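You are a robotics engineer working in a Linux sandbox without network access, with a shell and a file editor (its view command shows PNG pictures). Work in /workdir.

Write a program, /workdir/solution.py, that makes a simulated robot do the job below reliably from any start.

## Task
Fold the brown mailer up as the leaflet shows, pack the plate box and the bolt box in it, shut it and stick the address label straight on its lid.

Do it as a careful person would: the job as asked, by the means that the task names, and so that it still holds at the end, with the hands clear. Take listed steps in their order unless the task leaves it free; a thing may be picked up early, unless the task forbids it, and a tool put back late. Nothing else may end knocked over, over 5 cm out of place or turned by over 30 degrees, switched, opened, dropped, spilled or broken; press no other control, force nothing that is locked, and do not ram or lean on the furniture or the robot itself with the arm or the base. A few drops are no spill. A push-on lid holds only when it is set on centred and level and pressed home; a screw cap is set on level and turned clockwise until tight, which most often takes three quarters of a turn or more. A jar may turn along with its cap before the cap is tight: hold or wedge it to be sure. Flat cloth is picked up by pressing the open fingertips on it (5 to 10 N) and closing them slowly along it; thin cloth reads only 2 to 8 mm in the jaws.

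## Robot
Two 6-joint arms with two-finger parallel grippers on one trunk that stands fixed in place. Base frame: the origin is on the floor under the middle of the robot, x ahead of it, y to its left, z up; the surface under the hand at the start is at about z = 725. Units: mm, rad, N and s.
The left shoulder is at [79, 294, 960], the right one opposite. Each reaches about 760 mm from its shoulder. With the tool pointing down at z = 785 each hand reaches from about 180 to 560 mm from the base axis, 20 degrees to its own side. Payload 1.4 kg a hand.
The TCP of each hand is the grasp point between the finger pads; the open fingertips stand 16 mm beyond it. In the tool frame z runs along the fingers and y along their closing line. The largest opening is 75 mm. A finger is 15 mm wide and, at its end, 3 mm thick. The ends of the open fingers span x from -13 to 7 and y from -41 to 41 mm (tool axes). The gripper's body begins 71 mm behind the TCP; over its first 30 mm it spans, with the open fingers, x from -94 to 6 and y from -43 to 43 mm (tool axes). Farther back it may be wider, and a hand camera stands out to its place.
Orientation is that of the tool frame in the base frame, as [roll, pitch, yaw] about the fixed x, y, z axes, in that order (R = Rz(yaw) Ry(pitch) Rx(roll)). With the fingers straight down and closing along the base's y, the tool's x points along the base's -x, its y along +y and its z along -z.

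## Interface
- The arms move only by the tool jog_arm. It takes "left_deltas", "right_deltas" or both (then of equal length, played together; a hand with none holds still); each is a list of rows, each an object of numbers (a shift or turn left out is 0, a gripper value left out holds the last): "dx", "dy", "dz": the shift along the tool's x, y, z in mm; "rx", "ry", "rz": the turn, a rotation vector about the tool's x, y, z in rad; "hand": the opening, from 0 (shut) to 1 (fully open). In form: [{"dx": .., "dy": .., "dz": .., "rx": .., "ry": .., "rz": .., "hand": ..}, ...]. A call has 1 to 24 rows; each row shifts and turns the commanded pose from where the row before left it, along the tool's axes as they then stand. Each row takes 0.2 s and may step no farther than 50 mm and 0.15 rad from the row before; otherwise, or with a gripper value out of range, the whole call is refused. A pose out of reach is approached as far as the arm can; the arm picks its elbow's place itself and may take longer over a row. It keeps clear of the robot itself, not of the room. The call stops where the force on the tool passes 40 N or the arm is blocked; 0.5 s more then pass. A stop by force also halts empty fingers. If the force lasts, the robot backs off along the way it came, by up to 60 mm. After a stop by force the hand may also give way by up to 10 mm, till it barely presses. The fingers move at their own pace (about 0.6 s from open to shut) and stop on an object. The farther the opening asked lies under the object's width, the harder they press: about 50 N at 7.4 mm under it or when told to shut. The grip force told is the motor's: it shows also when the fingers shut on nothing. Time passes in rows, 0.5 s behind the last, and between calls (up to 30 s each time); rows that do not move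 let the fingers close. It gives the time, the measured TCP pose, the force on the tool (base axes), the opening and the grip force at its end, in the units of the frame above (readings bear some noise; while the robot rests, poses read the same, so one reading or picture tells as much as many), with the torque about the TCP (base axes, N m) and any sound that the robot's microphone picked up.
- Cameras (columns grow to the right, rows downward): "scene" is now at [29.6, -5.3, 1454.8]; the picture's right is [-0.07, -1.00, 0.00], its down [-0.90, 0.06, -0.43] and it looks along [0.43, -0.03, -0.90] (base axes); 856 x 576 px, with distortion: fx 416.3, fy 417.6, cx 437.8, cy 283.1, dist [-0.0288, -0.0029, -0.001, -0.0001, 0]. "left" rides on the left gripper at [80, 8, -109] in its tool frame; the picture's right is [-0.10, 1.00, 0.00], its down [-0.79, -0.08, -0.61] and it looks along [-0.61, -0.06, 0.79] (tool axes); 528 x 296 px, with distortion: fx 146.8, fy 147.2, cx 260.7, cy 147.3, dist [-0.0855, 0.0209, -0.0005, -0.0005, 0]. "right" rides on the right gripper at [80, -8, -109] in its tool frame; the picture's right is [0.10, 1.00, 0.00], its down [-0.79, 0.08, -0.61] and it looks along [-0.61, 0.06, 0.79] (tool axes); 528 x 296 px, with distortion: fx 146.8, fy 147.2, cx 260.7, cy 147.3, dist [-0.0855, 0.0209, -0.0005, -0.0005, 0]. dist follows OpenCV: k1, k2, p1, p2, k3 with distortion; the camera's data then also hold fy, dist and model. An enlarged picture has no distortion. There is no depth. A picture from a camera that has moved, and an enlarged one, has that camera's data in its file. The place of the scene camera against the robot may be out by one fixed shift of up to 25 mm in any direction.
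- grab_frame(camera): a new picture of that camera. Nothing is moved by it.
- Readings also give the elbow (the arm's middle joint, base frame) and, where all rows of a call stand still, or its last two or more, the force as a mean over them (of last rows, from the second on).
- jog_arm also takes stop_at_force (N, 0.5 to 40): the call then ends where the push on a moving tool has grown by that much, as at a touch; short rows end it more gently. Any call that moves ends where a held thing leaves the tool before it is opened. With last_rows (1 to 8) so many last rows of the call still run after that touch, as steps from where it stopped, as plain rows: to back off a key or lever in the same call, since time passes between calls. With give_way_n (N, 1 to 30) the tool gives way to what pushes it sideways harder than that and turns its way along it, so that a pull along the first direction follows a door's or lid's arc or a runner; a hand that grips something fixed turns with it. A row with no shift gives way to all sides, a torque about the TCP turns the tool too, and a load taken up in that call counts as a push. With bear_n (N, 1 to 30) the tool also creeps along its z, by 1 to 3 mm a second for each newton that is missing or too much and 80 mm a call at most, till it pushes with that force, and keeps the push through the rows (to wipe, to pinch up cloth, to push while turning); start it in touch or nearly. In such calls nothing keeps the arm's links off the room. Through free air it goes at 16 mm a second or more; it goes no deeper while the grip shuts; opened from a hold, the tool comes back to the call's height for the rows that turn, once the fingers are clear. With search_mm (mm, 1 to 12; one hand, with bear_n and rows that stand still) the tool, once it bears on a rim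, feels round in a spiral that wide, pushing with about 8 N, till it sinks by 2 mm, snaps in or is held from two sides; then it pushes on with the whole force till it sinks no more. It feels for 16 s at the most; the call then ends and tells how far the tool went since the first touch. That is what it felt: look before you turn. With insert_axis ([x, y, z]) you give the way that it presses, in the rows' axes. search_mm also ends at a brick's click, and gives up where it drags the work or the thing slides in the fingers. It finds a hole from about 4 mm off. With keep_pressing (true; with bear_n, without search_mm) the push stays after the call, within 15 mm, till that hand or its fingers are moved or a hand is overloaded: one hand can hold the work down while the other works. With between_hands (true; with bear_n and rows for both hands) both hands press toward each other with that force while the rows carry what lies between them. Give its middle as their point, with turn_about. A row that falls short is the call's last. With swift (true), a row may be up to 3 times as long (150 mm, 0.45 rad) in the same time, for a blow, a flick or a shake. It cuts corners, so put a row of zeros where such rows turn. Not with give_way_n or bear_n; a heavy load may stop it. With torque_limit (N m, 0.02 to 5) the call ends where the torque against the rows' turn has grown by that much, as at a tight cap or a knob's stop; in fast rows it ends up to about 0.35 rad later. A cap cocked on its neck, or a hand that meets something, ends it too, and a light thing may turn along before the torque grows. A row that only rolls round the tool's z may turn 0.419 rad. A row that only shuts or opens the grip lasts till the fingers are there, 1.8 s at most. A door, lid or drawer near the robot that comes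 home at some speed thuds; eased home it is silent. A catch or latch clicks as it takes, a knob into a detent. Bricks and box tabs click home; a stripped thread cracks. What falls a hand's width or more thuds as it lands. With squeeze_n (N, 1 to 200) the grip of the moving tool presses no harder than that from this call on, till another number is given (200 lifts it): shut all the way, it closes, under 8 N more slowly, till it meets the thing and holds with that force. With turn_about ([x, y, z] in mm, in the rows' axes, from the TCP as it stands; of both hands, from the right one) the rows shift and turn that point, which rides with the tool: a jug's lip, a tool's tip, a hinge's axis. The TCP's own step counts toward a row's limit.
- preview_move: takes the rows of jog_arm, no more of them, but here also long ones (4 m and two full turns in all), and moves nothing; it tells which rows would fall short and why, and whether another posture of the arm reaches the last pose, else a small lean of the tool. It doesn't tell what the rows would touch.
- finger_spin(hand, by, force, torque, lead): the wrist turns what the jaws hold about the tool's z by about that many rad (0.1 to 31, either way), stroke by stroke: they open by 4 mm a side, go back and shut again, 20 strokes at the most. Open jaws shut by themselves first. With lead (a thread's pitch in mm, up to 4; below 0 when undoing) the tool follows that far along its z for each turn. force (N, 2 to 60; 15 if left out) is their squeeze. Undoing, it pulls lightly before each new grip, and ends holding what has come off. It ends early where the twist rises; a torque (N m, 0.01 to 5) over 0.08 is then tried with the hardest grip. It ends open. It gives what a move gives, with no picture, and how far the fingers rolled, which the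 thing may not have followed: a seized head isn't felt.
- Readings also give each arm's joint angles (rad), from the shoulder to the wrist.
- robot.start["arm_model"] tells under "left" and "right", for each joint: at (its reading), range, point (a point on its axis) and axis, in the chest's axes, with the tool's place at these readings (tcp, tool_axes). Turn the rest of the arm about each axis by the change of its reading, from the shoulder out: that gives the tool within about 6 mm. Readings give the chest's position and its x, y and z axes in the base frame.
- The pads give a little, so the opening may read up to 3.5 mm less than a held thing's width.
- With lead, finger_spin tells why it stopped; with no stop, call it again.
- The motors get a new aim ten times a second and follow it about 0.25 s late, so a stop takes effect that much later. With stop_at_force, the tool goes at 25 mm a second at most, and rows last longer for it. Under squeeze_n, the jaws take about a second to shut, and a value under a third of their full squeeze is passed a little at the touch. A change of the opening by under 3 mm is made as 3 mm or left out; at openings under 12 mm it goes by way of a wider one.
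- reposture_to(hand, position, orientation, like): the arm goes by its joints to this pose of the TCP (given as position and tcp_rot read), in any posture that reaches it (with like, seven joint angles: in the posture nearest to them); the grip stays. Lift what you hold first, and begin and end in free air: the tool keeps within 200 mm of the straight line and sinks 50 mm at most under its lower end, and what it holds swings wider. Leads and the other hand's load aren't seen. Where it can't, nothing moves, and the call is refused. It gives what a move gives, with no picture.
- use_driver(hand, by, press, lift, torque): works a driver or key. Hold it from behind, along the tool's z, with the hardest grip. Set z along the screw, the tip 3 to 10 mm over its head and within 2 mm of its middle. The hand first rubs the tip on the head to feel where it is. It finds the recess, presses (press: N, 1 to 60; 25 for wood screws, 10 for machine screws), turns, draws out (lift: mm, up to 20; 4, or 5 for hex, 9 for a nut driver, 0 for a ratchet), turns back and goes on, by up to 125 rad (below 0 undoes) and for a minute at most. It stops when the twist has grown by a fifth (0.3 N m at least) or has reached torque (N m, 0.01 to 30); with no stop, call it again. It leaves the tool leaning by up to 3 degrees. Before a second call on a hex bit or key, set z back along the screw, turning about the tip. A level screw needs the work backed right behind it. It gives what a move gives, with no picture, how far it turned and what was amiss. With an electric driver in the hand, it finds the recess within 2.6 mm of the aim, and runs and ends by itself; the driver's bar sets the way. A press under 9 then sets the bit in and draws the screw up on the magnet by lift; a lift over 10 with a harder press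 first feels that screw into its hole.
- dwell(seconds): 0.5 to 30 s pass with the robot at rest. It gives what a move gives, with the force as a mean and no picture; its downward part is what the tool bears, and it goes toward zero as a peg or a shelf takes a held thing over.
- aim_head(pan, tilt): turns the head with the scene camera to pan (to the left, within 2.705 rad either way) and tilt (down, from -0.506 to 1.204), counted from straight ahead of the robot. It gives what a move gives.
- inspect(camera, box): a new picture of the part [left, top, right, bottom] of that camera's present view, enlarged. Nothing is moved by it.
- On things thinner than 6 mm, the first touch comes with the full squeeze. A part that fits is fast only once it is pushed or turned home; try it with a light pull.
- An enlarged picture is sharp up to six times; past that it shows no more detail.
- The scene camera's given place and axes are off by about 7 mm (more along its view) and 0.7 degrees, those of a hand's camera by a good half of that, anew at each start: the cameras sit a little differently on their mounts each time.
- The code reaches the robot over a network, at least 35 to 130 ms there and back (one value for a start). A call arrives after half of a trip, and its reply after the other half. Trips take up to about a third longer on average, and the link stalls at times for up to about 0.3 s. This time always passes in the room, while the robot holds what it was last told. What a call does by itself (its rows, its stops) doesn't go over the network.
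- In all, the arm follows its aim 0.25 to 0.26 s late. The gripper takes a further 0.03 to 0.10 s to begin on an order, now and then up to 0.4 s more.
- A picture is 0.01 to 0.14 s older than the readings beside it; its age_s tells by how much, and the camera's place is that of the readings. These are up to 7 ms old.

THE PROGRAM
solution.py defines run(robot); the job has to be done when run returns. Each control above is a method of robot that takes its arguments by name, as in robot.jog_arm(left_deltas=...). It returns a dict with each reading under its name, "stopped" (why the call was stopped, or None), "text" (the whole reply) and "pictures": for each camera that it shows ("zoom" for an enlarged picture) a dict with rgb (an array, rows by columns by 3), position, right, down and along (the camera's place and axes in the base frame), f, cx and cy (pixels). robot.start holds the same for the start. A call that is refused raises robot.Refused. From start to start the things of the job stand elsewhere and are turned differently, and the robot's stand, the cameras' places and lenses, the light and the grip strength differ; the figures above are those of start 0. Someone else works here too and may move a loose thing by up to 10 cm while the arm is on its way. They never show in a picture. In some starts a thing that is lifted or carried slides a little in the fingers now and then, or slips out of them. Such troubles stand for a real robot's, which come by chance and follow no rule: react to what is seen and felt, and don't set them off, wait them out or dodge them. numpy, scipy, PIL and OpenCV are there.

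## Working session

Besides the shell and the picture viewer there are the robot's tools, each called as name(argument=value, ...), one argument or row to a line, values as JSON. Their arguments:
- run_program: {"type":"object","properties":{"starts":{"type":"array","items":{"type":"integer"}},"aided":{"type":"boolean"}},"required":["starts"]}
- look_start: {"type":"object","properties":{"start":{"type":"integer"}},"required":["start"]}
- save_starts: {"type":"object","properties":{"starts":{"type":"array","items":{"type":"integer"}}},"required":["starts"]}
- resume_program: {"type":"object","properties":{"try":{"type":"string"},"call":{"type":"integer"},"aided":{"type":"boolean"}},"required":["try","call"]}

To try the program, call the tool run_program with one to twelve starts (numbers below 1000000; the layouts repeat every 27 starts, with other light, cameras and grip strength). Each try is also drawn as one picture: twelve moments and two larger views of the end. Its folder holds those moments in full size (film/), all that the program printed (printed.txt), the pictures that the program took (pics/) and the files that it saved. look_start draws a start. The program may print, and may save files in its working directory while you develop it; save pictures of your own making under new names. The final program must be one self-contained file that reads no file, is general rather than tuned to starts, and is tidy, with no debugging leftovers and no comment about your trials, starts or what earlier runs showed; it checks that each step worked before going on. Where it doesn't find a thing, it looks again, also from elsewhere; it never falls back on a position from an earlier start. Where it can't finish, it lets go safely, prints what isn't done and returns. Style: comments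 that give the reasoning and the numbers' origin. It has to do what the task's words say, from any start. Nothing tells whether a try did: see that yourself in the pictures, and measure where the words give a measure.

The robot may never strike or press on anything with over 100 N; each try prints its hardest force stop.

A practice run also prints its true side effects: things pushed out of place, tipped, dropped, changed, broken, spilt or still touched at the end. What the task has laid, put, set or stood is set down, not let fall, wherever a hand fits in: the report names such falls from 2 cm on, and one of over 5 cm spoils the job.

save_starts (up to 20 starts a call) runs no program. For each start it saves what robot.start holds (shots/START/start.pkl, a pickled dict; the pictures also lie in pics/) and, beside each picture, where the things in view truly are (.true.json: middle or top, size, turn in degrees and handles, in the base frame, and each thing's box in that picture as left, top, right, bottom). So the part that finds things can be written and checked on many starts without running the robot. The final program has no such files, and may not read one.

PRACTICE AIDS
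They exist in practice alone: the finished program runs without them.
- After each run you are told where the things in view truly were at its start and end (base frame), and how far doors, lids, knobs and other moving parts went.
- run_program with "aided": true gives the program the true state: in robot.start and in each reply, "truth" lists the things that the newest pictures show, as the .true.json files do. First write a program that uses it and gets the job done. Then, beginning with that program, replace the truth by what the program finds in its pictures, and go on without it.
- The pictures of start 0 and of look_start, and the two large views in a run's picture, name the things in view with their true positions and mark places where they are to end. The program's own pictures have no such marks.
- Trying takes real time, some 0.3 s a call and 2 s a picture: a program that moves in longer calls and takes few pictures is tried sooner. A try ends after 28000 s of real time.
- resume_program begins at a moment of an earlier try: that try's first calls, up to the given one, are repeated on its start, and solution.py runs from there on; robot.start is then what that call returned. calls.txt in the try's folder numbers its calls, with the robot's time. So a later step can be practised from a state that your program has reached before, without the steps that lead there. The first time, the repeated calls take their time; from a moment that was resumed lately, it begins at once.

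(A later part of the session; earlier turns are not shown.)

```bash
cd /workdir; cat src/d_see.py src/e_things.py src/f_label.py
```

```text
# ---------------------------------------------------------------- pictures

class View:
    """A picture with its camera. `balls` are the parts of the robot that may hide things in it."""

    def __init__(self, picture, balls, error=(np.eye(3), np.zeros(3))):
        rgb = cv2.GaussianBlur(picture["rgb"].astype(np.float32), (0, 0), 0.7)
        total = rgb.sum(-1) + 30
        # Card differs from table and robot by its warm hue, in shadows too; its faces differ by light.
        self.rgb, self.warm, self.light = rgb, (rgb[..., 0] - rgb[..., 2]) / total, np.log(total)
        self.size = vec(rgb.shape[1], rgb.shape[0])
        u, _, v = np.linalg.svd(np.column_stack([picture[k] for k in ("right", "down", "along")]))
        self.told = np.array(picture["position"], float), u @ v
        self.eye, self.R, self.balls = error[0] @ self.told[0] + error[1], error[0] @ self.told[1], balls
        self.focal, self.centre = vec(picture["f"], picture.get("fy", picture["f"])), vec(picture["cx"], picture["cy"])
        self.dist = np.array(picture.get("dist", np.zeros(5)), float)
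        self.card = None                   # set where the mailer may hide the thing that is sought

    def project(self, points):
        p = (points - self.eye) @ self.R
        x, y = np.moveaxis(p[..., :2] / np.maximum(p[..., 2:], 1e-3), -1, 0)
        k1, k2, p1, p2, k3 = self.dist
        r2 = x * x + y * y
        g = 1 + np.minimum(r2, 6) * (k1 + np.minimum(r2, 6) * k2)
        bent = np.stack([x * g + 2 * p1 * x * y + p2 * (r2 + 2 * x * x), y * g + p1 * (r2 + 2 * y * y) + 2 * p2 * x * y], -1)
        return np.clip(self.centre + self.focal * bent, -9999, 9999)

    def rays(self, pixels):
        seen = (np.asarray(pixels, float).reshape(-1, 1, 2) - self.centre) / self.focal
        flat = cv2.undistortPointsIter(seen, np.eye(3), self.dist, None, None, (3, 30, 1e-6)).reshape(-1, 2)
        return unit(np.c_[flat, np.ones(len(flat))] @ self.R.T)

    def on_level(self, pixels, z):
        rays = self.rays(pixels)
        return self.eye + rays * ((z - self.eye[2]) / rays[:, 2:])

    def sample(self, image, pixels):
        """The image's values at pixels of shape (rows, columns, 2)."""
        return cv2.remap(image, pixels.astype(np.float32), None, cv2.INTER_LINEAR, borderMode=cv2.BORDER_REPLICATE)

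    def shows(self, points, margin=4):
        """Which points lie in the picture, with no part of the robot before them."""
        pixels, sight = self.project(points), points - self.eye
        inside = ((pixels > 4) & (pixels < self.size - 5)).all(-1) & (sight @ self.R[:, 2] > 15)
        centres, radii = self.balls[0] - self.eye, self.balls[1] + margin
        far = np.linalg.norm(centres, axis=1) > radii + 12      # the camera's own housing hides nothing
        centres, radii, length = centres[far], radii[far], np.linalg.norm(sight, axis=-1)[:, None]
        along = np.clip(sight @ centres.T / length, 0, length)
        squared = (centres ** 2).sum(1) - 2 * along * (sight @ centres.T / length) + along ** 2
        if self.card is not None:
            inside &= self.card.cast(self.eye, unit(sight)).min(1) > length[:, 0]
        return inside & (squared > radii ** 2).all(1)

    def move(self, shift, rotation):
        self.eye, self.R = self.eye + shift, turn(rotation) @ self.R

    def error(self):
        """The rigid motion from where the camera was said to be to where it is now taken to be."""
        Q = self.R @ self.told[1].T
        return Q, self.eye - Q @ self.told[0]

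    def gradient(self, points, normals):
        """How the points' pictures move along the picture's `normals` per mm in space."""
        steps = self.project(points[:, None] + 0.1 * np.eye(3)) - self.project(points)[:, None]
        return (steps * normals[:, None]).sum(-1) / 0.1

    def profiles(self, image, pixels, normals, reach):
        """The image's slope across edges, from `reach` pixels inside to as many outside."""
        across = np.arange(-reach - 1, reach + 2)[:, None] * normals[:, None]
        along = normals[:, None, ::-1] * (1, -1)
        values = sum(self.sample(image, pixels[:, None] + across + k * along) for k in (-1.5, 0, 1.5)) / 3
        return values[:, 2:] - values[:, :-2]


def peaks(strength, reach):
    """The place (pixels from the middle) and height of the best peak in each row, near ones preferred."""
    offsets = np.arange(-reach, reach + 1)
    top = np.zeros_like(strength)
    top[:, 1:-1] = strength[:, 1:-1] * (strength[:, 1:-1] >= np.maximum(strength[:, :-2], strength[:, 2:]))
    best = np.clip((np.minimum(top, 4) * np.exp(-0.7 * (offsets / reach) ** 2)).argmax(1), 1, 2 * reach - 1)
    a, b, c = (strength[np.arange(len(best)), best + k] for k in (-1, 0, 1))
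    return offsets[best] + np.clip(0.5 * (c - a) / np.maximum(2 * b - a - c, 1e-6), -1, 1), top[np.arange(len(best)), best]


# ---------------------------------------------------------------- seeing the mailer

NAMES = list(PANELS)
CREASES = NAMES[1:]


def _outlines(pitch=5):
    """Points along every panel's outline: panel, place, outward direction; and the panels as a map."""
    rows, chart = [], np.zeros((len(NAMES), 900, 1000), np.uint8)
    for i, name in enumerate(NAMES):
        outline = np.array(PANELS[name][3], float)
        cv2.fillPoly(chart[i], [np.round((outline + (250, 135)) * 2).astype(np.int32)], 1)
        sense = np.sign(cv2.contourArea(outline.astype(np.float32), True))
        for a, b in zip(outline, np.roll(outline, -1, 0)):
            count = int(np.linalg.norm(b - a) / pitch) + 1
            out = sense * unit(b - a)[::-1] * (1, -1)
            rows += [(i, *(a + (b - a) * (k + 0.5) / count), 0, *out, 0) for k in range(count)]
    rows = np.array(rows)
    return rows[:, 0].astype(int), rows[:, 1:4], rows[:, 4:], chart


RIM_PANEL, RIM_POINT, RIM_OUT, CHART = _outlines()
# CARRIES[i, j]: turning crease j moves panel i.
CARRIES = np.zeros((len(NAMES), len(NAMES)), bool)
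for _i, _name in enumerate(NAMES[1:], 1):
    CARRIES[_i] = CARRIES[NAMES.index(PANELS[_name][0])] | (np.arange(len(NAMES)) == _i)


class Card:
    """The mailer in a given place and shape, as a camera would see it."""

    def __init__(self, frame, angles):
        poses = panel_poses(angles)
        self.frame, self.angles = frame, angles
        self.R = np.array([frame.R @ poses[name][0] for name in NAMES])
        self.t = np.array([frame(poses[name][1]) for name in NAMES])

    def cast(self, eye, rays):
        """Distances along the rays to every panel (inf for a miss), as rays by panels."""
        origin = np.einsum("pji,pj->pi", self.R, eye - self.t)
        way = np.einsum("pji,nj->npi", self.R, rays)
        distance = -origin[:, 2] / (way[..., 2] + 1e-12)
        cell = np.clip((origin[:, :2] + way[..., :2] * distance[..., None] + (250, 135)) * 2 + 0.5, 0, (999, 899)).astype(int)
        hit = CHART[np.arange(len(NAMES)), cell[..., 1], cell[..., 0]] * (distance > 0)
        return np.where(hit, distance, np.inf)

    def rim(self, view):
        """The outline points that show as edges: their numbers, places, pixels and outward normals
        in the picture, and whether other card lies behind them."""
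        R = self.R[RIM_PANEL]
        points = np.einsum("nij,nj->ni", R, RIM_POINT) + self.t[RIM_PANEL]
        out, face = np.einsum("nij,nj->ni", R, RIM_OUT), R[..., 2]
        rays = unit(points - view.eye)
        aside = unit(np.cross(rays, np.cross(face, out)) + 1e-9)
        aside *= np.sign((aside * out).sum(1, keepdims=True))
        # Of the card's two faces, the one that reaches farther out makes the outline.
        points = points + CARD / 2 * np.sign((aside * face).sum(1, keepdims=True)) * face
        length = np.linalg.norm(points - view.eye, axis=1)
        keep = np.flatnonzero(view.shows(points) & (np.abs((rays * face).sum(1)) > 0.08))
        points, aside, length, panel = points[keep], aside[keep], length[keep], RIM_PANEL[keep]
        inside = self.cast(view.eye, unit(points - 2.5 * aside - view.eye))
        inside[np.arange(len(keep)), panel] = np.inf
        outside = self.cast(view.eye, unit(points + 3 * aside - view.eye))
        behind, depth = outside.argmin(1), outside.min(1)
        flush = (np.abs(depth - length) < 12) & (np.abs((self.R[behind, :, 2] * face[keep]).sum(1)) > 0.9)
        good = (inside.min(1) > length - 5) & (depth > length - 8) & ~flush & ((behind != panel) | np.isinf(depth))
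        keep, points, aside = keep[good], points[good], aside[good]
        pixels = view.project(points)
        along = unit(view.project(points + np.cross(face, out)[keep]) - pixels + 1e-9)
        normals = along[:, ::-1] * (1, -1)
        normals *= np.sign(((view.project(points + aside) - pixels) * normals).sum(1, keepdims=True))
        return keep, points, pixels, normals, np.isfinite(depth[good])

    def edges(self, view, reach):
        """The rim, and for each of its points how edge-like the picture is along its normal (1: just so)."""
        keep, points, pixels, normals, on_card = self.rim(view)
        if not len(keep):
            return keep, points, normals, np.zeros((0, 2 * reach + 1))
        # Across a card's edge the hue falls by about 0.08 within two pixels, the light changes by 10 % or more.
        hue = -view.profiles(view.warm, pixels, normals, reach) / 0.025
        light = np.abs(view.profiles(view.light, pixels, normals, reach)) / 0.05
        return keep, points, normals, np.where(on_card[:, None], np.minimum(light, 2 + 0.1 * light), hue)

    def motion(self, keep, points):
        """How the points move with x, y, yaw and each crease angle (mm per mm or degree)."""
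        axis = np.array([self.R[i] @ vec(PANELS[n][2][1], -PANELS[n][2][0], 0) for i, n in enumerate(CREASES, 1)])
        pivot = np.array([self.R[i] @ vec(*PANELS[n][1], 0) + self.t[i] for i, n in enumerate(CREASES, 1)])
        folds = np.cross(axis, points[:, None] - pivot) * CARRIES[RIM_PANEL[keep], 1:, None]
        spin = np.cross(UP, points - self.frame.origin)[:, None]
        return np.concatenate([np.tile(np.eye(3)[:2], (len(keep), 1, 1)), np.radians(spin), np.radians(folds)], 1)


def fit_card(views, card, slack, reaches=(16, 12, 8, 5, 4, 3, 3)):
    """Fits place and shape of the card, and the cameras' poses, to the edges in the views.
    `slack` gives how uncertain each is: "place" and "camera" as (mm, degrees), creases in degrees.
    Returns the card, for each point of its outline whether it was found, and the remaining covariance."""
    mm, deg = slack.get("place", (0, 0))
    prior = [mm, mm, deg] + [slack.get(name, 0) for name in CREASES]
    own = len(prior)
    prior = np.array(prior + list(np.repeat(slack.get("camera", (0, 0)), 3)) * len(views), float) + 1e-4
    moved = np.zeros(len(prior))
    for reach in reaches:
        rows, errors, found = [], [], []
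        for i, view in enumerate(views):
            keep, points, normals, strength = card.edges(view, reach)
            offset, height = peaks(strength, reach)
            slope = view.gradient(points, normals)
            row = np.zeros((len(keep), len(prior)))
            row[:, :own] = (card.motion(keep, points) * slope[:, None]).sum(-1)
            row[:, own + 6 * i:own + 6 * i + 6] = np.c_[-slope, np.radians(np.cross(slope, points - view.eye))]
            # The outline is known to about 1 mm, and its picture to half a pixel.
            noise = np.hypot(0.5, np.linalg.norm(slope, axis=1))
            rows.append((row / noise[:, None])[height > 1])
            errors.append((offset / noise)[height > 1])
            found.append((height > 1) & (np.abs(offset) < 1.5 * noise))
        rows, errors, step = np.vstack(rows), np.concatenate(errors), np.zeros(len(prior))
        for scale in np.linspace(max(reach / 2, 1), max(reach / 6, 0.8), 4):
            # Neighbouring points err together, so four of them count as one.
            weight = 0.25 / (1 + ((errors - rows @ step) / scale) ** 2) ** 2
            normal = (rows.T * weight) @ rows + np.diag(prior ** -2.0)
            step = np.linalg.solve(normal, (rows.T * weight) @ errors - moved / prior ** 2)
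        moved += step
        frame = Frame(card.frame.origin + vec(*step[:2], 0), card.frame.yaw + step[2])
        card = Card(frame, {n: card.angles.get(n, 0.0) + d for n, d in zip(CREASES, step[3:])})
        for view, part in zip(views, step[own:].reshape(-1, 6)):
            view.move(part[:3], np.radians(part[3:]))
    return card, np.concatenate(found), np.linalg.inv(normal)


def share(found):
    """The share of an outline that was found; a short one counts for less."""
    return found.sum() / (len(found) + 10)


def likeliest(view, card, shapes):
    """The card in that of the `shapes` (angles of the same creases) which explains the view best."""
    best, carried = (-np.inf,), CARRIES[:, [NAMES.index(name) for name in shapes[0]]].any(1)
    slack = {name: 8 if name in shapes[0] else 4 for name in np.array(NAMES)[carried]}
    for shape in [{}] + shapes:
        fitted, found, _ = fit_card([view], Card(card.frame, {**card.angles, **shape}), slack, (24, 14, 8, 4, 4))
        # A chance edge lies at about 0.4 of all places; the shape that was expected wins a draw.
        best = max(best, ((found - 0.5).sum() + 2 * (not shape), fitted), key=lambda b: b[0])
    return best[1]


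class Map:
    """A view redrawn as if from straight above, for things at height z; rows run along x, columns along y."""

    LOW, HIGH = vec(140, -700), vec(900, 800)

    def __init__(self, view, z, cell):
        self.cell, self.z = cell, z
        x, y = np.meshgrid(*[np.arange(a, b, cell) for a, b in zip(self.LOW, self.HIGH)], indexing="ij")
        self.points = np.stack([x, y, 0 * x + z], -1)
        pixels = view.project(self.points)
        self.rgb, self.warm = view.sample(view.rgb, pixels), view.sample(view.warm, pixels)
        self.seen = view.shows(self.points.reshape(-1, 3)).reshape(x.shape)
        # Most of this part before the robot is bare table, which gives the camera's colour cast.
        self.middle = self.seen & (x > 320) & (x < 680) & (np.abs(y) < 550)


def locate_card(view, angles, z):
    """Searches the whole table for the card in the given shape, by its brown outline."""
    chart = Map(view, z + CARD, 4)
    warm = chart.warm - np.percentile(chart.warm[chart.middle], 35)
    brown = (np.clip(warm / 0.03 - 2, -1, 1) * chart.seen * (warm < 0.25)).astype(np.float32)
    best, half = (-np.inf,), 100
    for yaw in range(-180, 180, 4):
        points = Frame(vec(400, 0, z), yaw)(card_points(angles))
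        shadow = view.on_level(view.project(points), z + CARD)[:, :2] - (400, 0)
        mask = np.zeros((2 * half + 1,) * 2, np.uint8)
        mask[tuple(np.clip(np.round(shadow / chart.cell).astype(int) + half, 0, 2 * half).T)] = 1
        mask = cv2.morphologyEx(mask, cv2.MORPH_CLOSE, np.ones((6, 6)))
        kernel = 2.0 * mask - cv2.dilate(mask, np.ones((13, 13)))
        score = cv2.filter2D(brown, -1, kernel.astype(np.float32), borderType=cv2.BORDER_CONSTANT) / np.abs(kernel).sum()
        cell = np.unravel_index(score.argmax(), score.shape)
        if score[cell] > best[0]:
            best = score[cell], Frame(chart.points[cell] - CARD * UP, yaw)
    return best


class Calibration:
    """Finds the errors of both arms' readings from hand pictures of the flat blank. The blank's own place
    is part of the answer, so that hands and scene camera end up in one frame."""

    def __init__(self, rig, frame):
        self.rig, self.first, self.shots = rig, frame, []
        self.slack = np.r_[Arm.SLACK, Arm.SLACK, 15, 15, 1]
        self.found = np.zeros(len(self.slack))

    def frame(self, found=None):
        x, y, yaw = (self.found if found is None else found)[-3:]
        return Frame(self.first.origin + vec(x, y, 0), self.first.yaw + yaw)

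    def errors(self, hand, found):
        return found[:-3].reshape(2, -1)[HANDS.index(hand)]

    def add_view(self, hand, view, covariance):
        """Adds a hand picture whose pose has been fitted to the blank."""
        read, eye, R = self.rig.read(hand), self.frame().local(view.eye), self.frame().R.T @ view.R
        # Play in the joints adds about half a millimetre and a fifth of a degree to the picture's own doubt.
        white = np.linalg.inv(np.linalg.cholesky(covariance + np.diag(np.repeat((0.5, 0.2), 3) ** 2)))

        def miss(found):
            (Q, t), frame = self.rig.camera_error(hand, read, self.errors(hand, found)), self.frame(found)
            return white @ np.r_[frame(eye) - Q @ view.told[0] - t, np.degrees(rotvec(frame.R @ R @ (Q @ view.told[1]).T))]
        return self.add(miss)

    def add_touch(self, hand):
        """Adds that the hand's fingertips now stand on the blank."""
        read = self.rig.read(hand)

        def miss(found):
            p, R = self.rig.arms[hand].true(*read, self.errors(hand, found))
            return vec(((p + R @ TIP)[2] - self.first.origin[2] - CARD) / 0.5)
        return self.add(miss)

    def add(self, miss):
        """Takes in a function that gives a measurement's misses in standard deviations."""
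        here = miss(self.found)
        self.shots.append((miss, np.array([miss(self.found + 0.01 * d) - here for d in np.diag(self.slack)]).T / 0.01))
        slopes = np.vstack([slope for _, slope in self.shots])
        for scale in (50, 10, 6, 6):
            misses = [miss(self.found) for miss, _ in self.shots]
            weight = np.concatenate([0 * m + 1 / (1 + m @ m / scale ** 2) for m in misses])
            step = np.linalg.solve((slopes.T * weight) @ slopes + np.eye(len(self.slack)),
                                   (slopes.T * weight) @ np.concatenate(misses) + self.found / self.slack)
            self.found = self.found - step * self.slack
        for hand in HANDS:
            self.rig.arms[hand].errors = self.errors(hand, self.found)
        return np.array([np.linalg.norm(m) for m in misses])


# ---------------------------------------------------------------- seeing the boxes and the label

# Length, width and height (mm), measured off rectified pictures.
SIZES = {"plate box": (125, 46, 20), "bolt box": (95, 50, 19), "label": (90, 75, 0)}
# The label lies on top of its feeder: the feeder's size, and how far its middle is behind the label's.
FEEDER, FEEDER_BEHIND = (120, 118, 75), 46


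class Block:
    """A cuboid: its middle, its axes and its size along them."""

    def __init__(self, centre, R, size):
        self.centre, self.R, self.size = np.asarray(centre, float), R, np.asarray(size, float)

    def __call__(self, *p):
        return self.centre + np.asarray(p[0] if len(p) == 1 else p, float) @ self.R.T

    @property
    def yaw(self):
        return np.degrees(np.arctan2(self.R[1, 0], self.R[0, 0]))

    def points(self, pitch=10):
        grid = np.meshgrid(*[np.linspace(-a / 2, a / 2, int(a / pitch) + 2) for a in self.size])
        return self(np.stack(grid, -1).reshape(-1, 3))

    def rim(self, view):
        """Points on the outline as the view shows it: places, pixels, outward normals, the edges' numbers."""
        eye, rows = (view.eye - self.centre) @ self.R, []
        for number, (a, signs) in enumerate(itertools.product(range(3), itertools.product((-1, 1), repeat=2))):
            middle = np.insert(signs, a, 0) * self.size / 2
            facing = np.delete(np.insert(signs, a, 0) * (eye - middle) > 0, a)
            if facing[0] != facing[1]:
                way = np.eye(3)[a]
                rows += [(*(middle + t * way), *way, number) for t in np.arange(3 - self.size[a] / 2, self.size[a] / 2 - 2, 3)]
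        rows = np.array(rows)
        rows = rows[view.shows(self(rows[:, :3]))]
        points = self(rows[:, :3])
        pixels = view.project(points)
        normals = unit(view.project(points + rows[:, 3:6] @ self.R.T) - pixels + 1e-9)[:, ::-1] * (1, -1)
        normals *= np.sign(((pixels - view.project(self.centre)) * normals).sum(1, keepdims=True))
        return points, pixels, normals, rows[:, 6].astype(int)


def tint(view, name):
    """A picture in which the named thing is about 1 higher than table and card."""
    r, g, b = np.moveaxis(view.rgb, -1, 0)
    if name == "label":
        return np.log(view.rgb.min(-1) + 20) / 0.5
    return (2 * g - r - b if name == "plate box" else b - r) / (r + g + b + 30) / 0.17


def fit_block(view, name, block, slack, reaches=(12, 8, 5, 3, 2, 2)):
    """Fits a block to the thing's outline. `slack` says how far it may shift (mm) along and turn (degrees)
    about its own axes, `reaches` how far edges are sought (mm). Returns the block, the share of the shown
    outline that was found, and the share of the whole outline that is."""
    # Blur makes a bright outline look wider; that is the seventh unknown, in pixels.
    image, prior, moved = tint(view, name), np.r_[slack, 0.7] + 1e-4, np.zeros(7)
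    for reach in reaches:
        points, pixels, normals, _ = block.rim(view)
        if len(points) < 12:
            return block, 0.0, 0.0
        slope = view.gradient(points, normals)
        scale = np.linalg.norm(slope, axis=1)
        reach = int(max(reach * np.median(scale), 3))
        offset, height = peaks(-view.profiles(image, pixels, normals, reach) / 0.12, reach)
        noise = np.hypot(0.4, 0.5 * scale)
        rows = np.c_[slope @ block.R, np.radians(np.cross(points - block.centre, slope) @ block.R), 0 * scale + 1] / noise[:, None]
        errors, step = (offset - moved[6]) / noise, np.zeros(7)
        for spread in np.linspace(reach / np.median(noise) / 2, 1.5, 5):
            weight = 0.25 * (height > 1) / (1 + ((errors - rows @ step) / spread) ** 2) ** 2
            step = np.linalg.solve((rows.T * weight) @ rows + np.diag(prior ** -2.0), (rows.T * weight) @ errors - moved / prior ** 2)
        moved += step
        block = Block(block(step[:3]), block.R @ turn(np.radians(step[3:6])), block.size)
    found = (height > 1) & (np.abs(errors) < 3)
    return block, found.mean(), found.sum() * 3 / (2 * block.size.sum())


def locate_thing(view, name, floor, size=None):
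    """Searches the view for the named thing, lying level on the height `floor`. Gives None if it does not show."""
    size = vec(*(size or SIZES[name]))
    chart = Map(view, floor + size[2] * 0.6, 2.5)
    image = view.sample(tint(view, name), view.project(chart.points))
    if not chart.seen.any():
        return None
    level = np.median(image[chart.seen]) + (0.6 if name == "label" else 0.3)
    mask = cv2.morphologyEx(((image > level) & chart.seen).astype(np.uint8), cv2.MORPH_CLOSE, np.ones((3, 3)))
    best = 0.45, None
    for outline in cv2.findContours(mask, cv2.RETR_EXTERNAL, cv2.CHAIN_APPROX_NONE)[0]:
        (column, row), sides, angle = cv2.minAreaRect(outline)
        if not 0.3 < np.prod(sides) * chart.cell ** 2 / np.prod(size[:2]) < 2.5:
            continue
        centre = vec(*(Map.LOW + chart.cell * vec(row, column)), floor + size[2] / 2)
        for spin in (0, 90, -12, 12):
            guess = Block(centre, yawed(spin - angle + 90 * (sides[0] > sides[1])), size)
            block, matched, whole = fit_block(view, name, guess, (20, 20, 0, 0, 0, 20), (20, 14, 8, 5, 3, 2, 2))
            if name == "label":
                block = upright_label(view, block)
            if block is not None and matched > 0.7 and whole > best[0]:
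                best = whole, block
    return best[1]


def upright_label(view, block):
    """Turns the block so that its y runs from the barcode to the address; None if it has no barcode."""
    bands = block(np.array([[(x, y, 0) for x in range(-28, 29, 2) for y in ys] for ys in ((-22, -18, -14), (14, 18, 22), (-35, -34, -33))]))
    low, high, margin = view.sample(view.light, view.project(bands)).mean(1)
    # The barcode is half black, the band opposite to it nearly blank.
    if abs(high - low) < 0.15 or min(low, high) > margin - 0.15:
        return None
    return Block(block.centre, block.R @ yawed(180 * (high < low)), block.size)


def locate_edge(view, z):
    """The x of the table's near edge: there the picture darkens towards the robot over most of its width."""
    x, y = np.meshgrid(np.arange(120, 380, 3.0), np.arange(-450, 600, 10.0), indexing="ij")
    light = view.sample(view.light, view.project(np.stack([x, y, 0 * x + z], -1)))
    # Other such lines belong to the floor and the robot's stand, which are much darker than the table.
    score = (np.clip(light[4:] - light[:-4], 0, 0.3) * (light[4:] > np.median(light[-10:], 0) - 0.5)).mean(1)
    return x[score.argmax() + 2, 0]


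def locate_leaflet(view, z):
    """Points on a fence round the leaflet. It is brighter than the table, and between table and card in hue."""
    chart = Map(view, z, 5)
    plain = chart.middle & (chart.warm < np.percentile(chart.warm[chart.middle], 35) + 0.03)
    warm, white = [image - np.median(image[plain]) for image in (chart.warm, chart.rgb.min(-1))]
    mask = ((warm > 0.012) & (warm < 0.07) & (white > 0) & chart.seen & (chart.points[..., 0] > 550)).astype(np.uint8)
    mask = cv2.morphologyEx(cv2.morphologyEx(mask, cv2.MORPH_CLOSE, np.ones((3, 3))), cv2.MORPH_OPEN, np.ones((3, 3)))
    outlines = [o for o in cv2.findContours(mask, cv2.RETR_EXTERNAL, cv2.CHAIN_APPROX_NONE)[0] if cv2.contourArea(o) > 300]
    cells = np.vstack([np.zeros((0, 2), int)] + [o[::2, 0] for o in outlines])
    return np.vstack([chart.points[cells[:, 1], cells[:, 0]] + height * UP for height in (0, 40, 80)])


# ---------------------------------------------------------------- holding the label

# Where the leaflet shows the label's middle: on the shut lid, clear of the print by its hinge (mailer frame).
LABEL_SPOT = vec(4, -9, 64)
# The label stands 25 mm over its feeder's edge, and the fingers take about half of that.
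OVERHANG, BITE = 25, 13
# The fingers' slope as they lay the label down; at this the scene camera still sees its face.
SLOPE = 28
# The label lets go of its feeder once it is bent back by this much; at half of it the feeder is dragged along.
PEEL = 69


class LabelGrip:
    """A pinch on a corner of the label's overhang; from a corner it peels easily, from the middle it lifts
    the feeder. All aims are in the frame of the label lying flat."""

    def __init__(self, corner, lean, flip):
        self.corner, self.lean, self.flip = corner, lean, flip
        self.hinge = Hinge(vec(32 * corner, OVERHANG - SIZES["label"][1] / 2, 0), vec(0, -1, 0))
        self.work = {"right": [aim.moved(LABEL_SPOT) for aim in self.laying()[::2]]}

    def finger(self, point, angle, opening):
        """The tip of the finger on the glued side at `point`."""
        R = self.hinge.astride(angle, vec(-1, 0, 0), self.lean) @ yawed(self.flip)
        return Aim(point, R, opening, at=TIP - vec(0, np.sign(R[:, 1] @ self.hinge.normal(angle)) * opening / 2, 0))

    def pinching(self, angle, opening=0):
        return self.finger(self.hinge.at(angle, OVERHANG - BITE), angle, opening)

    def hooking(self, angle=PEEL):
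        """The lower finger meets the label's edge and carries it up round the feeder's edge, with the
        upper one opened just enough to pass over the feeder."""
        hinge, opening = self.hinge, min((BITE * sin(angle) + 18) / cos(angle), OPEN)
        arc = [hinge.at(a, OVERHANG - 1) - BITE * hinge.along(angle) for a in np.linspace(0, angle, 5)]
        before = arc[0] - 8 * hinge.normal(angle)
        return [self.finger(point, angle, opening) for point in (before + 25 * hinge.along(angle), before, *arc)]

    def peeling(self, angle=PEEL):
        return [self.pinching(angle).moved(vec(0, back, up)) for back, up in ((3, 8), (28, 45), (28, 75))]

    def held(self):
        """The label in the tool's frame: it stands out flat between the fingers."""
        aim = self.pinching(0)
        return Block(-aim.tcp @ aim.R, aim.R.T, SIZES["label"])

    def laying(self):
        """The far edge comes down first, then the label is rolled down towards the fingers."""
        span = SIZES["label"][1] - OVERHANG
        arc = [self.pinching(SLOPE).moved(span * vec(0, 1 - cos(a), sin(a))) for a in np.linspace(SLOPE, 0, 4)]
        return [arc[0].moved(15 * UP), *arc, arc[-1].moved(vec(0, -25, 0)), arc[-1].moved(vec(0, -45, 30))]
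```

```bash
cd /workdir; cat src/g_moves.py src/m_job.py
```

```text
# ---------------------------------------------------------------- the folds, as aims in the mailer's frame
#
# A crease keeps about 0.58 of the angle that it is held at for some seconds, so all flaps are overfolded.
# The long creases yield at about 0.33 N m, the wings' at 0.15 and the ears' at 0.05; the forces follow
# from that. Each class has `work`, the aims by hand that decide where the mailer may lie for it.

AWAY = vec(0, 1, 0)


class Pry:
    """Raises a flat flap: one fingertip stands just inside its crease, the other squeezes its cut edge, and
    the hand rolls about the first. The slight roll at the start sets the outer fingertip on the table."""

    def __init__(self, hand, hinge, length, side, lean):
        self.hand, self.hinge, self.length, self.wide = hand, hinge, length, min(length + 14, OPEN)
        self.R = hinge.astride(90 - 2.3, side, lean)
        self.stand = Aim(hinge.at(0, -9, -CARD / 2), self.R, self.wide, at=self.inner(self.wide))
        self.work = {hand: [Aim(self.stand.point, hinge.astride(88 + roll, side, lean), self.wide, -23 * UP, self.stand.at)
                            for roll in (0, 15, 30, 44)]}

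    def inner(self, opening):
        return fingertip(self.R, -self.hinge.flat, opening)


class FrontFold:
    """One finger goes under the pried front wall and pushes it over; the other stays ahead of the wall."""

    def __init__(self, hand, over=166):
        self.hand, side, hinge = hand, vec(-SIDE[hand], 0, 0), crease("front", {}, x=SIDE[hand] * 70)

        def finger(point, attack, force=None):
            R = hinge.astride(attack, side, 38)
            return Aim(point, R, 40, force, fingertip(R, hinge.flat, 40))
        self.pry = Pry(hand, crease("front", {}, x=SIDE[hand] * 45), 62, side, 35)
        self.entry = [finger(hinge.at(0, r, -z), 60) for r, z in ((76, 50), (76, 36), (72, 8), (52, 8))]
        # Past 137 degrees the ears meet the side flaps and have to bend back, which takes more force.
        self.arc = [finger(hinge.at(a, np.interp(a, (20, 60), (52, 45)), np.interp(a, (20, 60), (12, 2.5))), np.interp(a, (50, 130), (60, 90)),
                           np.interp(a, (25, 50, 135, 160), (2, 6, 6, 18)) * hinge.normal(a)) for a in np.linspace(32, over, 18)]
        self.work = {hand: self.pry.work[hand] + self.entry + self.arc[1::2]}
        self.shapes = [{"front": a} for a in (90, 120, over)]


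class BackFold:
    """A pried wing, lightly pinched, is the handle by which lid and back wall are swung over."""

    def __init__(self, hand, over=142):
        self.hand, self.over = hand, over
        self.pry = Pry(hand, crease(f"{hand} wing", {}, y=196), 54.5, AWAY, 42)
        self.entry = [self.grip(0, 0, 50, 76, 30), self.grip(0, 0, 50, 68, 4), self.grip(0, 0, 50, 24, 4)]
        self.first, self.second = self.arc(3, 20, 84), self.arc(46, 84, over)
        self.work = {hand: self.entry + self.first[::3] + self.second[::-3]}

    def grip(self, angle, force=0.0, opening=0, radius=22, under=None):
        # The wing bends and turns in the pinch on the way, which keeps the wrist within its range.
        lean, bend = np.interp(angle, (0, 20, 85, 125), (26, 20, -25, -42)), np.interp(angle, (0, 70, 142), (27, 24, -12))
        wall, wing = crease("back", {}), crease(f"{self.hand} wing", {"back": angle}, y=192)
        R = wing.astride(bend, wall.along(angle), lean)
        point = wing.at(bend, radius, 2) if under is None else wing.at(0, radius, -under)
        return Aim(point, R, opening, force * wall.normal(angle), fingertip(R, -wing.normal(bend), opening))

    def arc(self, start, loaded, end):
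        return [self.grip(a, np.interp(a, (start, loaded), (0.3, 2.6))) for a in np.linspace(start, end, int((end - start) / 8) + 1)]


class SideRoll:
    """One finger lifts the pried side and bends its inner wall over; then the other finger backs the outer
    wall, and the hand shuts on both. Last, the palm presses the tabs into their slots."""

    def __init__(self, hand):
        self.hand, self.root = hand, crease(f"{hand} outer", {}, y=29)
        self.entry = [self.finger(self.root.at(0, r, -z), 48, 0) for r, z in ((150, 40), (141, 6), (120, 6))]
        self.lift = [self.pushing(up, np.interp(up, (0, 25), (24, 40)), 50, 1.8, np.interp(up, (35, 75), (0, OPEN)), 51, np.interp(up, (0, 35), (12, 1)))
                     for up in np.linspace(4, 84, 12)]
        self.bend = [self.pushing(87, over, attack, 3, OPEN, lean=lean) for over, attack, lean in ((46, 52, 33), (58, 57, 38), (70, 62, 43), (82, 66, 48))]
        self.close = [self.closing(over) for over in (88, 100, 110, 120, 130, 142, 155, 168)]
        self.shut = Aim(self.root.at(90, 17, -3.2), self.close[-1].R, 0, at=self.close[-1].at * (1, 0, 1))
        rolled = [Aim(self.shut.tcp + self.shut.R @ PALM, self.attitude(roll), 20, -24 * UP, PALM) for roll in (0, 22)]
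        self.work = {hand: self.entry + (self.lift + self.bend + self.close)[::2] + rolled}

    def attitude(self, roll):
        return self.root.astride(90 + roll, AWAY, 48)

    def shape(self, up, over):
        """The side's creases with its outer wall at `up` and its inner wall bent by `over` against that."""
        top = np.interp(over, (0, 40, 125, 180), (0, 10, 10, 60))
        return {f"{self.hand} outer": up, f"{self.hand} top": top, f"{self.hand} inner": over - top}

    def finger(self, point, attack, opening, force=None, lean=30):
        R = self.root.astride(attack, AWAY, lean)
        return Aim(point, R, opening, force, fingertip(R, self.root.normal(attack), opening))

    def on_wall(self, up, over, radius, behind=1.0):
        return outside(self.shape(up, over), f"{self.hand} inner", SIDE[self.hand] * (177.4 + radius), 29, behind)

    def pushing(self, up, over, attack, force, opening, radius=50, behind=1.0, lean=30):
        point, normal = self.on_wall(up, over, radius, behind)
        return self.finger(point, attack, opening, force * normal, lean)

    def closing(self, over):
        """The outer fingertip on the outer wall, with the inner one where it bends the inner wall to `over`."""
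        attack, point = np.interp(over, (90, 135, 160), (66, 84, 90)), self.on_wall(88, over, np.interp(over, (85, 140), (51, 43)))[0]
        opening = ((self.root.at(88, 42, CARD / 2) - point) @ self.root.flat) / sin(attack) - 1
        inner = self.finger(point, attack, opening, lean=48)
        at = fingertip(inner.R, self.root.flat, opening)
        return Aim(inner.tcp + inner.R @ at, inner.R, opening, np.interp(over, (110, 170), (-4, 0)) * UP, at)


def front_grip():
    """The right hand's pinch on the front wall. It leans far outwards, clear of lid and wings."""
    hinge = crease("front", {}, x=45)
    return Aim(hinge.at(90, 36), hinge.astride(90, vec(-1, 0, 0), 42), 24)


class WingFold:
    """The wing is pinched and turned about its crease; a push would fold the lid as well."""

    def __init__(self, hand, angles, over=146):
        self.hand, self.over, self.first = hand, over, angles[f"{hand} wing"]
        self.hinge = crease(f"{hand} wing", angles, y=205)
        self.work = {hand: [self.grip(self.first, 40, 55), self.grip(88, 36, 55)] + [self.grip(a) for a in np.linspace(self.first, over, 6)]}

    def grip(self, angle, opening=0, back=0):
        R = self.hinge.astride(angle, -UP, 45) @ yawed(180)
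        return Aim(self.hinge.at(angle, 35) - back * R[:, 2], R, opening)


class TuckFold:
    """The tuck's crease is as stiff as the lid's, so a push would fold the lid instead. The left hand
    pinches the tuck and turns it, while it leans on the lid the other way; then it sets the lid upright."""

    def __init__(self, angles, over=122, back=-45):
        self.angles, lid, first = angles, angles["lid"], angles["tuck"]
        self.entry = [self.grip(lid, first, 0, 50, 78), self.grip(lid, first, 0, 50)]
        self.arc = [self.grip(np.interp(a, (first, over), (lid, back)), a, np.interp(a, (first, first + 40), (0, 5))) for a in np.linspace(first, over, 14)]
        self.forward = [self.grip(a, over + back - a, force) for a, force in zip(np.linspace(back, 6, 6), (4, 2, 0, -1, -2, -2))]
        self.out = [self.grip(-2, 70)] + [self.grip(-2, 70, 0, 50)] * 3 + [self.grip(-2, 70, 0, 50, 78)]
        self.work = {"left": self.entry + self.arc[1::3] + self.forward[1::2] + self.out[-1:]}

    def grip(self, lid, tuck, force=0.0, opening=0, radius=24):
        hinge = crease("tuck", {**self.angles, "lid": lid}, x=-10)
        aim = Aim(hinge.at(tuck, radius), hinge.astride(tuck, vec(1, 0, 0), 40), opening)
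        # Equal and opposite moments at both creases are one force through the lid's middle.
        middle = hinge.at(0, -59)
        return Aim(middle, aim.R, opening, -force * hinge.raised, (middle - aim.tcp) @ aim.R)


class LidFold:
    """One fingertip of the left hand bends the tuck under, the other comes behind the lid, and the palm bears
    on the fold. So held, the lid is carried down till the tuck is behind the front wall. Then the hand rolls
    onto the finger on the lid, which lets the tuck out, and presses."""

    BENT, ROLL, SIDEWAYS = 135, 25, vec(1, 0, 0)

    def __init__(self, angles):
        self.angles, lid, first = angles, angles["lid"], angles["tuck"]
        self.entry = self.bending(lid, first, 20, 0, 30)
        self.bend = [self.bending(np.interp(a, (first, self.BENT), (lid, 8)), a, np.interp(a, (105, self.BENT), (20, 0)), np.interp(a, (first, first + 25), (1, 5)))
                     for a in np.linspace(first, self.BENT, 9)] + [self.carrying(8).moved(0)]
        self.carry = [self.carrying(a) for a in np.linspace(10, 72, 15)]
        self.roll = [self.pressing(72, aslant, opening) for aslant, opening in ((34, 41), (47, 52), (60, 64), (72, 74))]
        self.press = [self.pressing(a, a, 74) for a in (76, 81, 86, 90)]
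        self.work = {"left": [self.entry] + self.bend[::3] + self.carry[::4] + self.roll[1::2] + self.press[-1:]}

    def fold(self, lid, x):
        return crease("tuck", {**self.angles, "lid": lid}, x=x)

    def bending(self, lid, tuck, gap, force, behind=CARD / 2):
        hinge, aslant = self.fold(lid, 15), np.interp(tuck, (self.angles["tuck"], self.BENT - 15), (5, self.ROLL))
        point, R = hinge.at(tuck, 36, behind), hinge.astride(-aslant, self.SIDEWAYS, 45)
        opening = ((point - hinge.point) @ hinge.raised + CARD / 2 + gap) / cos(aslant) - 2
        return Aim(point, R, min(opening, OPEN), force * unit(hinge.at(0, -118) - point), fingertip(R, hinge.raised, min(opening, OPEN)))

    def carrying(self, lid):
        # Bearing down on the fold shuts the lid and keeps the box from sliding.
        hinge = self.fold(lid, -50)
        R, down = hinge.astride(-self.ROLL, self.SIDEWAYS, 45), np.interp(lid, (20, 60), (8, 3.5))
        force = -down * UP - max(2.8 - down * sin(lid), 0) / cos(lid) * AWAY
        return Aim(hinge.at(0, 2), R, 32, force, PALM + 10 * np.sign(R[:, 1] @ hinge.raised) * vec(0, 1, 0))

    def pressing(self, lid, aslant, opening, force=5.5):
        hinge = self.fold(lid, 15)
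        R = hinge.astride(-aslant, self.SIDEWAYS, 45)
        return Aim(hinge.at(0, -58, CARD / 2), R, opening, -force * UP, fingertip(R, -hinge.normal(-aslant), opening))


def box_grip(name, lean, end, along):
    """A grip across the box, in its own axes, with the fingertips 5 mm above its underside."""
    R = yawed(end) @ axes(vec(sin(lean), 0, -cos(lean)), vec(1, 0, 0))
    return Aim((along, 0, 5 - SIZES[name][2] / 2), R, SIZES[name][1] + 22, at=fingertip(R, UP) * (1, 0, 1))


def lowering(name):
    """The box's places on its way into the mailer. The fingers are too thick to stand between a box and a
    wall, so the first box goes to the back wall tilted."""
    x, tilt, ys = {"plate box": (-22, 22, (0, 8, 16, 31, 31)), "bolt box": (15, 0, (-14, -22, -23, -18, -18))}[name]
    floor = CARD + SIZES[name][1] / 2 * sin(tilt) + SIZES[name][2] / 2 * cos(tilt)
    return [Block((x, y, floor + up), turn(vec(np.radians(tilt), 0, 0)), SIZES[name]) for y, up in zip(ys, (80, 40, 20, 3, -1.5))]


# ---------------------------------------------------------------- the job

# Where fingertips may stand on the card: (x from, to, y from, to) and the height if not on the table.
BASE, LID = (-100, 100, -58, 58), (-80, 80, -52, -20, 64)
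FLAPS = {"left": (-168, -110, -58, 58), "right": (110, 168, -58, 58)}


def stack(aims):
    return np.array([a.tcp for a in aims]), np.array([a.R for a in aims])


def together(*works):
    return {hand: sum((work.get(hand, []) for work in works), []) for hand in HANDS if any(hand in work for work in works)}


def sweep(name, low, high, step=20):
    return [{name: angle} for angle in np.arange(low, high + 1, step)]


class Job:
    def __init__(self, robot):
        self.robot, self.rig = robot, Rig(robot)
        self.table, self.edge = 725.0, 0.0
        self.mailer, self.angles = None, {}
        self.blocks, self.things = {}, {}
        self.holding, self.packed = None, set()
        self.scene, self.scene_error = robot.start["pictures"]["scene"], (np.eye(3), np.zeros(3))

    # ------------------------------------------------------------ looking

    def view(self, camera, points=None):
        """A new picture; with `points` an enlarged one of the part that shows them."""
        rig = self.rig
        error = self.scene_error if camera == "scene" else rig.camera_error(camera, rig.read(camera))
        balls = [rig.balls(h, rig.here(h)) for h in HANDS]
        balls = np.vstack([b[0] for b in balls]), np.concatenate([b[1] for b in balls])
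        if points is None:
            picture = self.robot.grab_frame(camera=camera)["pictures"][camera]
            self.scene = picture if camera == "scene" else self.scene
        else:
            whole = View(self.scene, balls, error)
            pixels = whole.project(points)
            low, high = np.maximum(pixels.min(0) - 20, 0), np.minimum(pixels.max(0) + 20, whole.size - 1)
            picture = self.robot.inspect(camera=camera, box=[int(v) for v in (*low, *high)])["pictures"]["zoom"]
        return View(picture, balls, error)

    def find_mailer(self):
        """Searches the whole table for the mailer, with both hands out of the way."""
        self.park()
        view = self.view("scene")
        card = Card(locate_card(view, self.angles, self.table)[1], self.angles)
        card, found, _ = fit_card([view], card, {"place": (15, 4), "camera": (3, 0.3)}, (8, 6, 4, 3, 3))
        self.mailer = card.frame
        self.note(f"find {share(found):.2f} {self.mailer.origin} {self.mailer.yaw:.0f}")
        return share(found)

    def look(self, *doubts, place=(6, 2)):
        """Measures the mailer anew. Each doubt is a list of shapes that some creases may have by now;
        `place` says how far (mm, degrees) it may have moved. Gives the share of its outline that was found."""
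        region = self.mailer(np.vstack([card_points({**self.angles, **shape}) for shapes in ([{}], *doubts) for shape in shapes]))
        view = self.view("scene", np.vstack([region + 20 * way for way in np.r_[np.eye(3), -np.eye(3)][[0, 1, 3, 4]]]))
        slack = {"place": place, "camera": (0.7, 0.1), **{name: 2.5 for name in CREASES}}
        card, found, _ = fit_card([view], Card(self.mailer, self.angles), slack, (40, 30, 20, 12, 8, 5, 4, 4))
        for shapes in doubts:
            card = likeliest(view, card, shapes)
        if doubts:
            card, found, _ = fit_card([view], card, {**slack, "place": (3, 1)}, (8, 5, 4, 4))
        self.note(f"look share {share(found):.2f} moved {self.mailer.local(card.frame.origin)[:2]} {card.frame.yaw - self.mailer.yaw:.1f}")
        self.shown(view, card, doubts)
        self.mailer, self.angles = card.frame, card.angles
        return share(found)

    def shown(self, view, card, doubts):
        pass

    def viewpoints(self, hand, count):
        """Poses over the blank whose pictures show much of its outline, with the wrist as varied as can be."""
        random, tree, outline = np.random.default_rng(1), self.obstacles(), self.mailer(card_points({}))
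        options = []
        while len(options) < 150:
            R = pointing(random.uniform(-180, 180), random.uniform(0, 55), random.uniform(-180, 180))
            aim = Aim(self.mailer(random.uniform(-200, 200), random.uniform(-130, 250), random.uniform(60, 140)), R, 0)
            # The hand's camera sits 80 mm out and 109 mm back, and looks 38 degrees across the fingers.
            sight = unit(outline - aim.tcp - R @ vec(80, 0, -109)) @ R
            shown = (np.abs(sight @ vec(0.79, 0, 0.61)) < 0.85 * (sight @ vec(-0.61, 0, 0.79))) & (sight[:, 0] > -0.85)
            if shown.mean() > 0.55 and self.reach(hand, [aim]) > 0.2 and self.clearance(hand, [aim], tree)[0] > 50:
                options.append(aim)
        joints = self.rig.arms[hand].solve(*stack(options))[0]
        chosen = [int(np.argmax([a.point[2] - 200 * a.R[2, 2] for a in options]))]
        while len(chosen) < count:
            chosen.append(np.linalg.norm(joints[:, None] - joints[chosen], axis=2).min(1).argmax())
        return [options[chosen[0]]] + [options[i] for i in sorted(chosen[1:], key=lambda i: joints[i, 5])]

    def calibrate(self):
        calibration = Calibration(self.rig, self.mailer)
        for hand in HANDS:
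            for aim in self.viewpoints(hand, 8):
                self.travel(hand, aim)
                self.rig.wait(0.5)
                view = self.view(hand)
                _, found, covariance = fit_card([view], Card(self.mailer, {}), {"camera": (15, 5)}, (25, 25, 16, 12, 8, 5, 4, 3, 3))
                if share(found) > 0.65:
                    misses = calibration.add_view(hand, view, covariance[-6:, -6:])
                    self.mailer = calibration.frame()
            # Pictures leave some doubt how far the camera is behind the fingertips; a touch settles it.
            options = [Aim(p, pointing(0, 0, 180), 0) for p in self.mailer(card_points({}, ("base", "front", "back", "lid")))
                       if abs(self.mailer.local(p)[0]) < 80 and -100 < self.mailer.local(p)[1] < 220]
            spot = max(options, key=lambda a: self.reach(hand, [a])).moved(CARD / 2 * UP)
            self.travel(hand, spot.moved(25 * UP))
            self.rig.touch(hand, spot)
            misses = calibration.add_touch(hand)
            self.mailer = calibration.frame()
            self.let_go(hand)
            self.park()
        view = self.view("scene", self.mailer(card_points({})))
        found = fit_card([view], Card(self.mailer, {}), {"camera": (15, 1)}, (40, 30, 16, 12, 8, 5, 4, 3, 3))[1]
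        self.scene_error = view.error()
        self.note(f"calibrated {calibration.found * 10} misses {misses * 10} scene {share(found):.2f} {view.eye - view.told[0]}")

    # ------------------------------------------------------------ getting about

    def obstacles(self, card=True):
        clouds = list(self.things.values()) + ([self.mailer(card_points(self.angles))] if card and self.mailer is not None else [])
        return cKDTree(np.vstack(clouds + [np.zeros(3)]))

    def clearance(self, hand, aims, tree, table=True):
        """For each aim the arm's least distance from things, table, robot and other arm."""
        opening = self.rig.opening(hand) if aims[-1].opening is None else aims[-1].opening
        centres, radii = balls = arm_balls(self.rig.arms[hand], *stack(aims), opening)
        free = np.minimum(tree.query(centres)[0] - 3, centres[..., 2] - self.table + 20 * (not table)) - radii
        return np.minimum(free.min(-1), gap(balls, self.rig.balls(OTHER[hand])) - 15)

    def reach(self, hand, aims):
        return self.rig.margin(hand, *stack(aims)).min()

    def room(self, hand, aims, names):
        """How much room (mm) aims in the mailer's frame leave to things and to the named panels.
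        The distance from the arm's limits counts too, with 100 mm for a radian."""
        arm, aims = self.rig.arms[hand], [a.placed(self.mailer) for a in aims]
        tree = cKDTree(np.vstack([self.mailer(card_points(self.angles, names)), *self.things.values()]))
        commands = map(np.array, zip(*[arm.command(a) for a in aims]))
        balls = [arm_balls(arm, a.tcp, a.R, a.opening) for a in aims]
        free = min((tree.query(centres)[0] - radii).min() for centres, radii in balls)
        return min(free, 100 * self.reach(hand, aims), 100 * self.rig.margin(hand, *commands).min())

    def home(self, hand, aside=400):
        return Aim(vec(300, -SIDE[hand] * aside, self.table + 230), pointing(0, 10, 180), self.rig.aims[hand].opening)

    def park(self):
        """Takes the hands that hold nothing to the sides, where they hide nothing."""
        for hand in HANDS:
            if hand != self.holding:
                self.travel(hand, self.home(hand))

    def travel(self, hand, goal):
        """Takes a hand that is clear of everything to `goal`. Where something is in the way, three
        waypoints (near the start, halfway, near the goal) are shifted at random till it is passed."""
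        rig, random = self.rig, np.random.default_rng(0)
        if np.linalg.norm(goal.point - rig.aims[hand].point) < 1 and np.allclose(goal.R, rig.aims[hand].R):
            return
        tree = self.obstacles()
        start = Aim(rig.aims[hand].point, rig.aims[hand].R, goal.opening, at=rig.aims[hand].at)
        need = min(20, self.clearance(hand, [start, goal], tree).min() - 1)
        margin = min(0.06, self.reach(hand, [start, goal]) - 0.01)
        direct = rig.glide(hand, start, goal)
        anchors = start, direct[(len(direct) - 1) // 2], goal

        def rate(shifts):
            stops = [start] + [a.moved(shift) for a, shift in zip(anchors, shifts) if shift.any()] + [goal]
            path = [a for one, two in zip(stops, stops[1:]) for a in rig.glide(hand, one, two)]
            lack = np.maximum(need - self.clearance(hand, path, tree), 0) + 300 * np.maximum(margin - rig.margin(hand, *stack(path)), 0)
            return lack.sum() + 3 * lack.max() + 0.01 * np.abs(shifts).sum(), lack.max(), shifts, path
        best = rate(np.zeros((3, 3)))
        for attempt in range(400):
            if best[1] < 0.5 + attempt / 100:
                break
            change = random.normal((0, 0, 0.5), 1, (3, 3)) * random.choice((10, 30, 60)) * (random.random((3, 1)) < 0.6)
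            best = min(best, rate(best[2] * (random.random() > 0.1) + change), key=lambda option: option[0])
        self.note(f"travel {hand} attempt {attempt} lack {best[1]:.0f} need {need:.0f}")
        rig.go({hand: best[3]}, step=45, swing=0.145)

    def note(self, *text):
        pass
```

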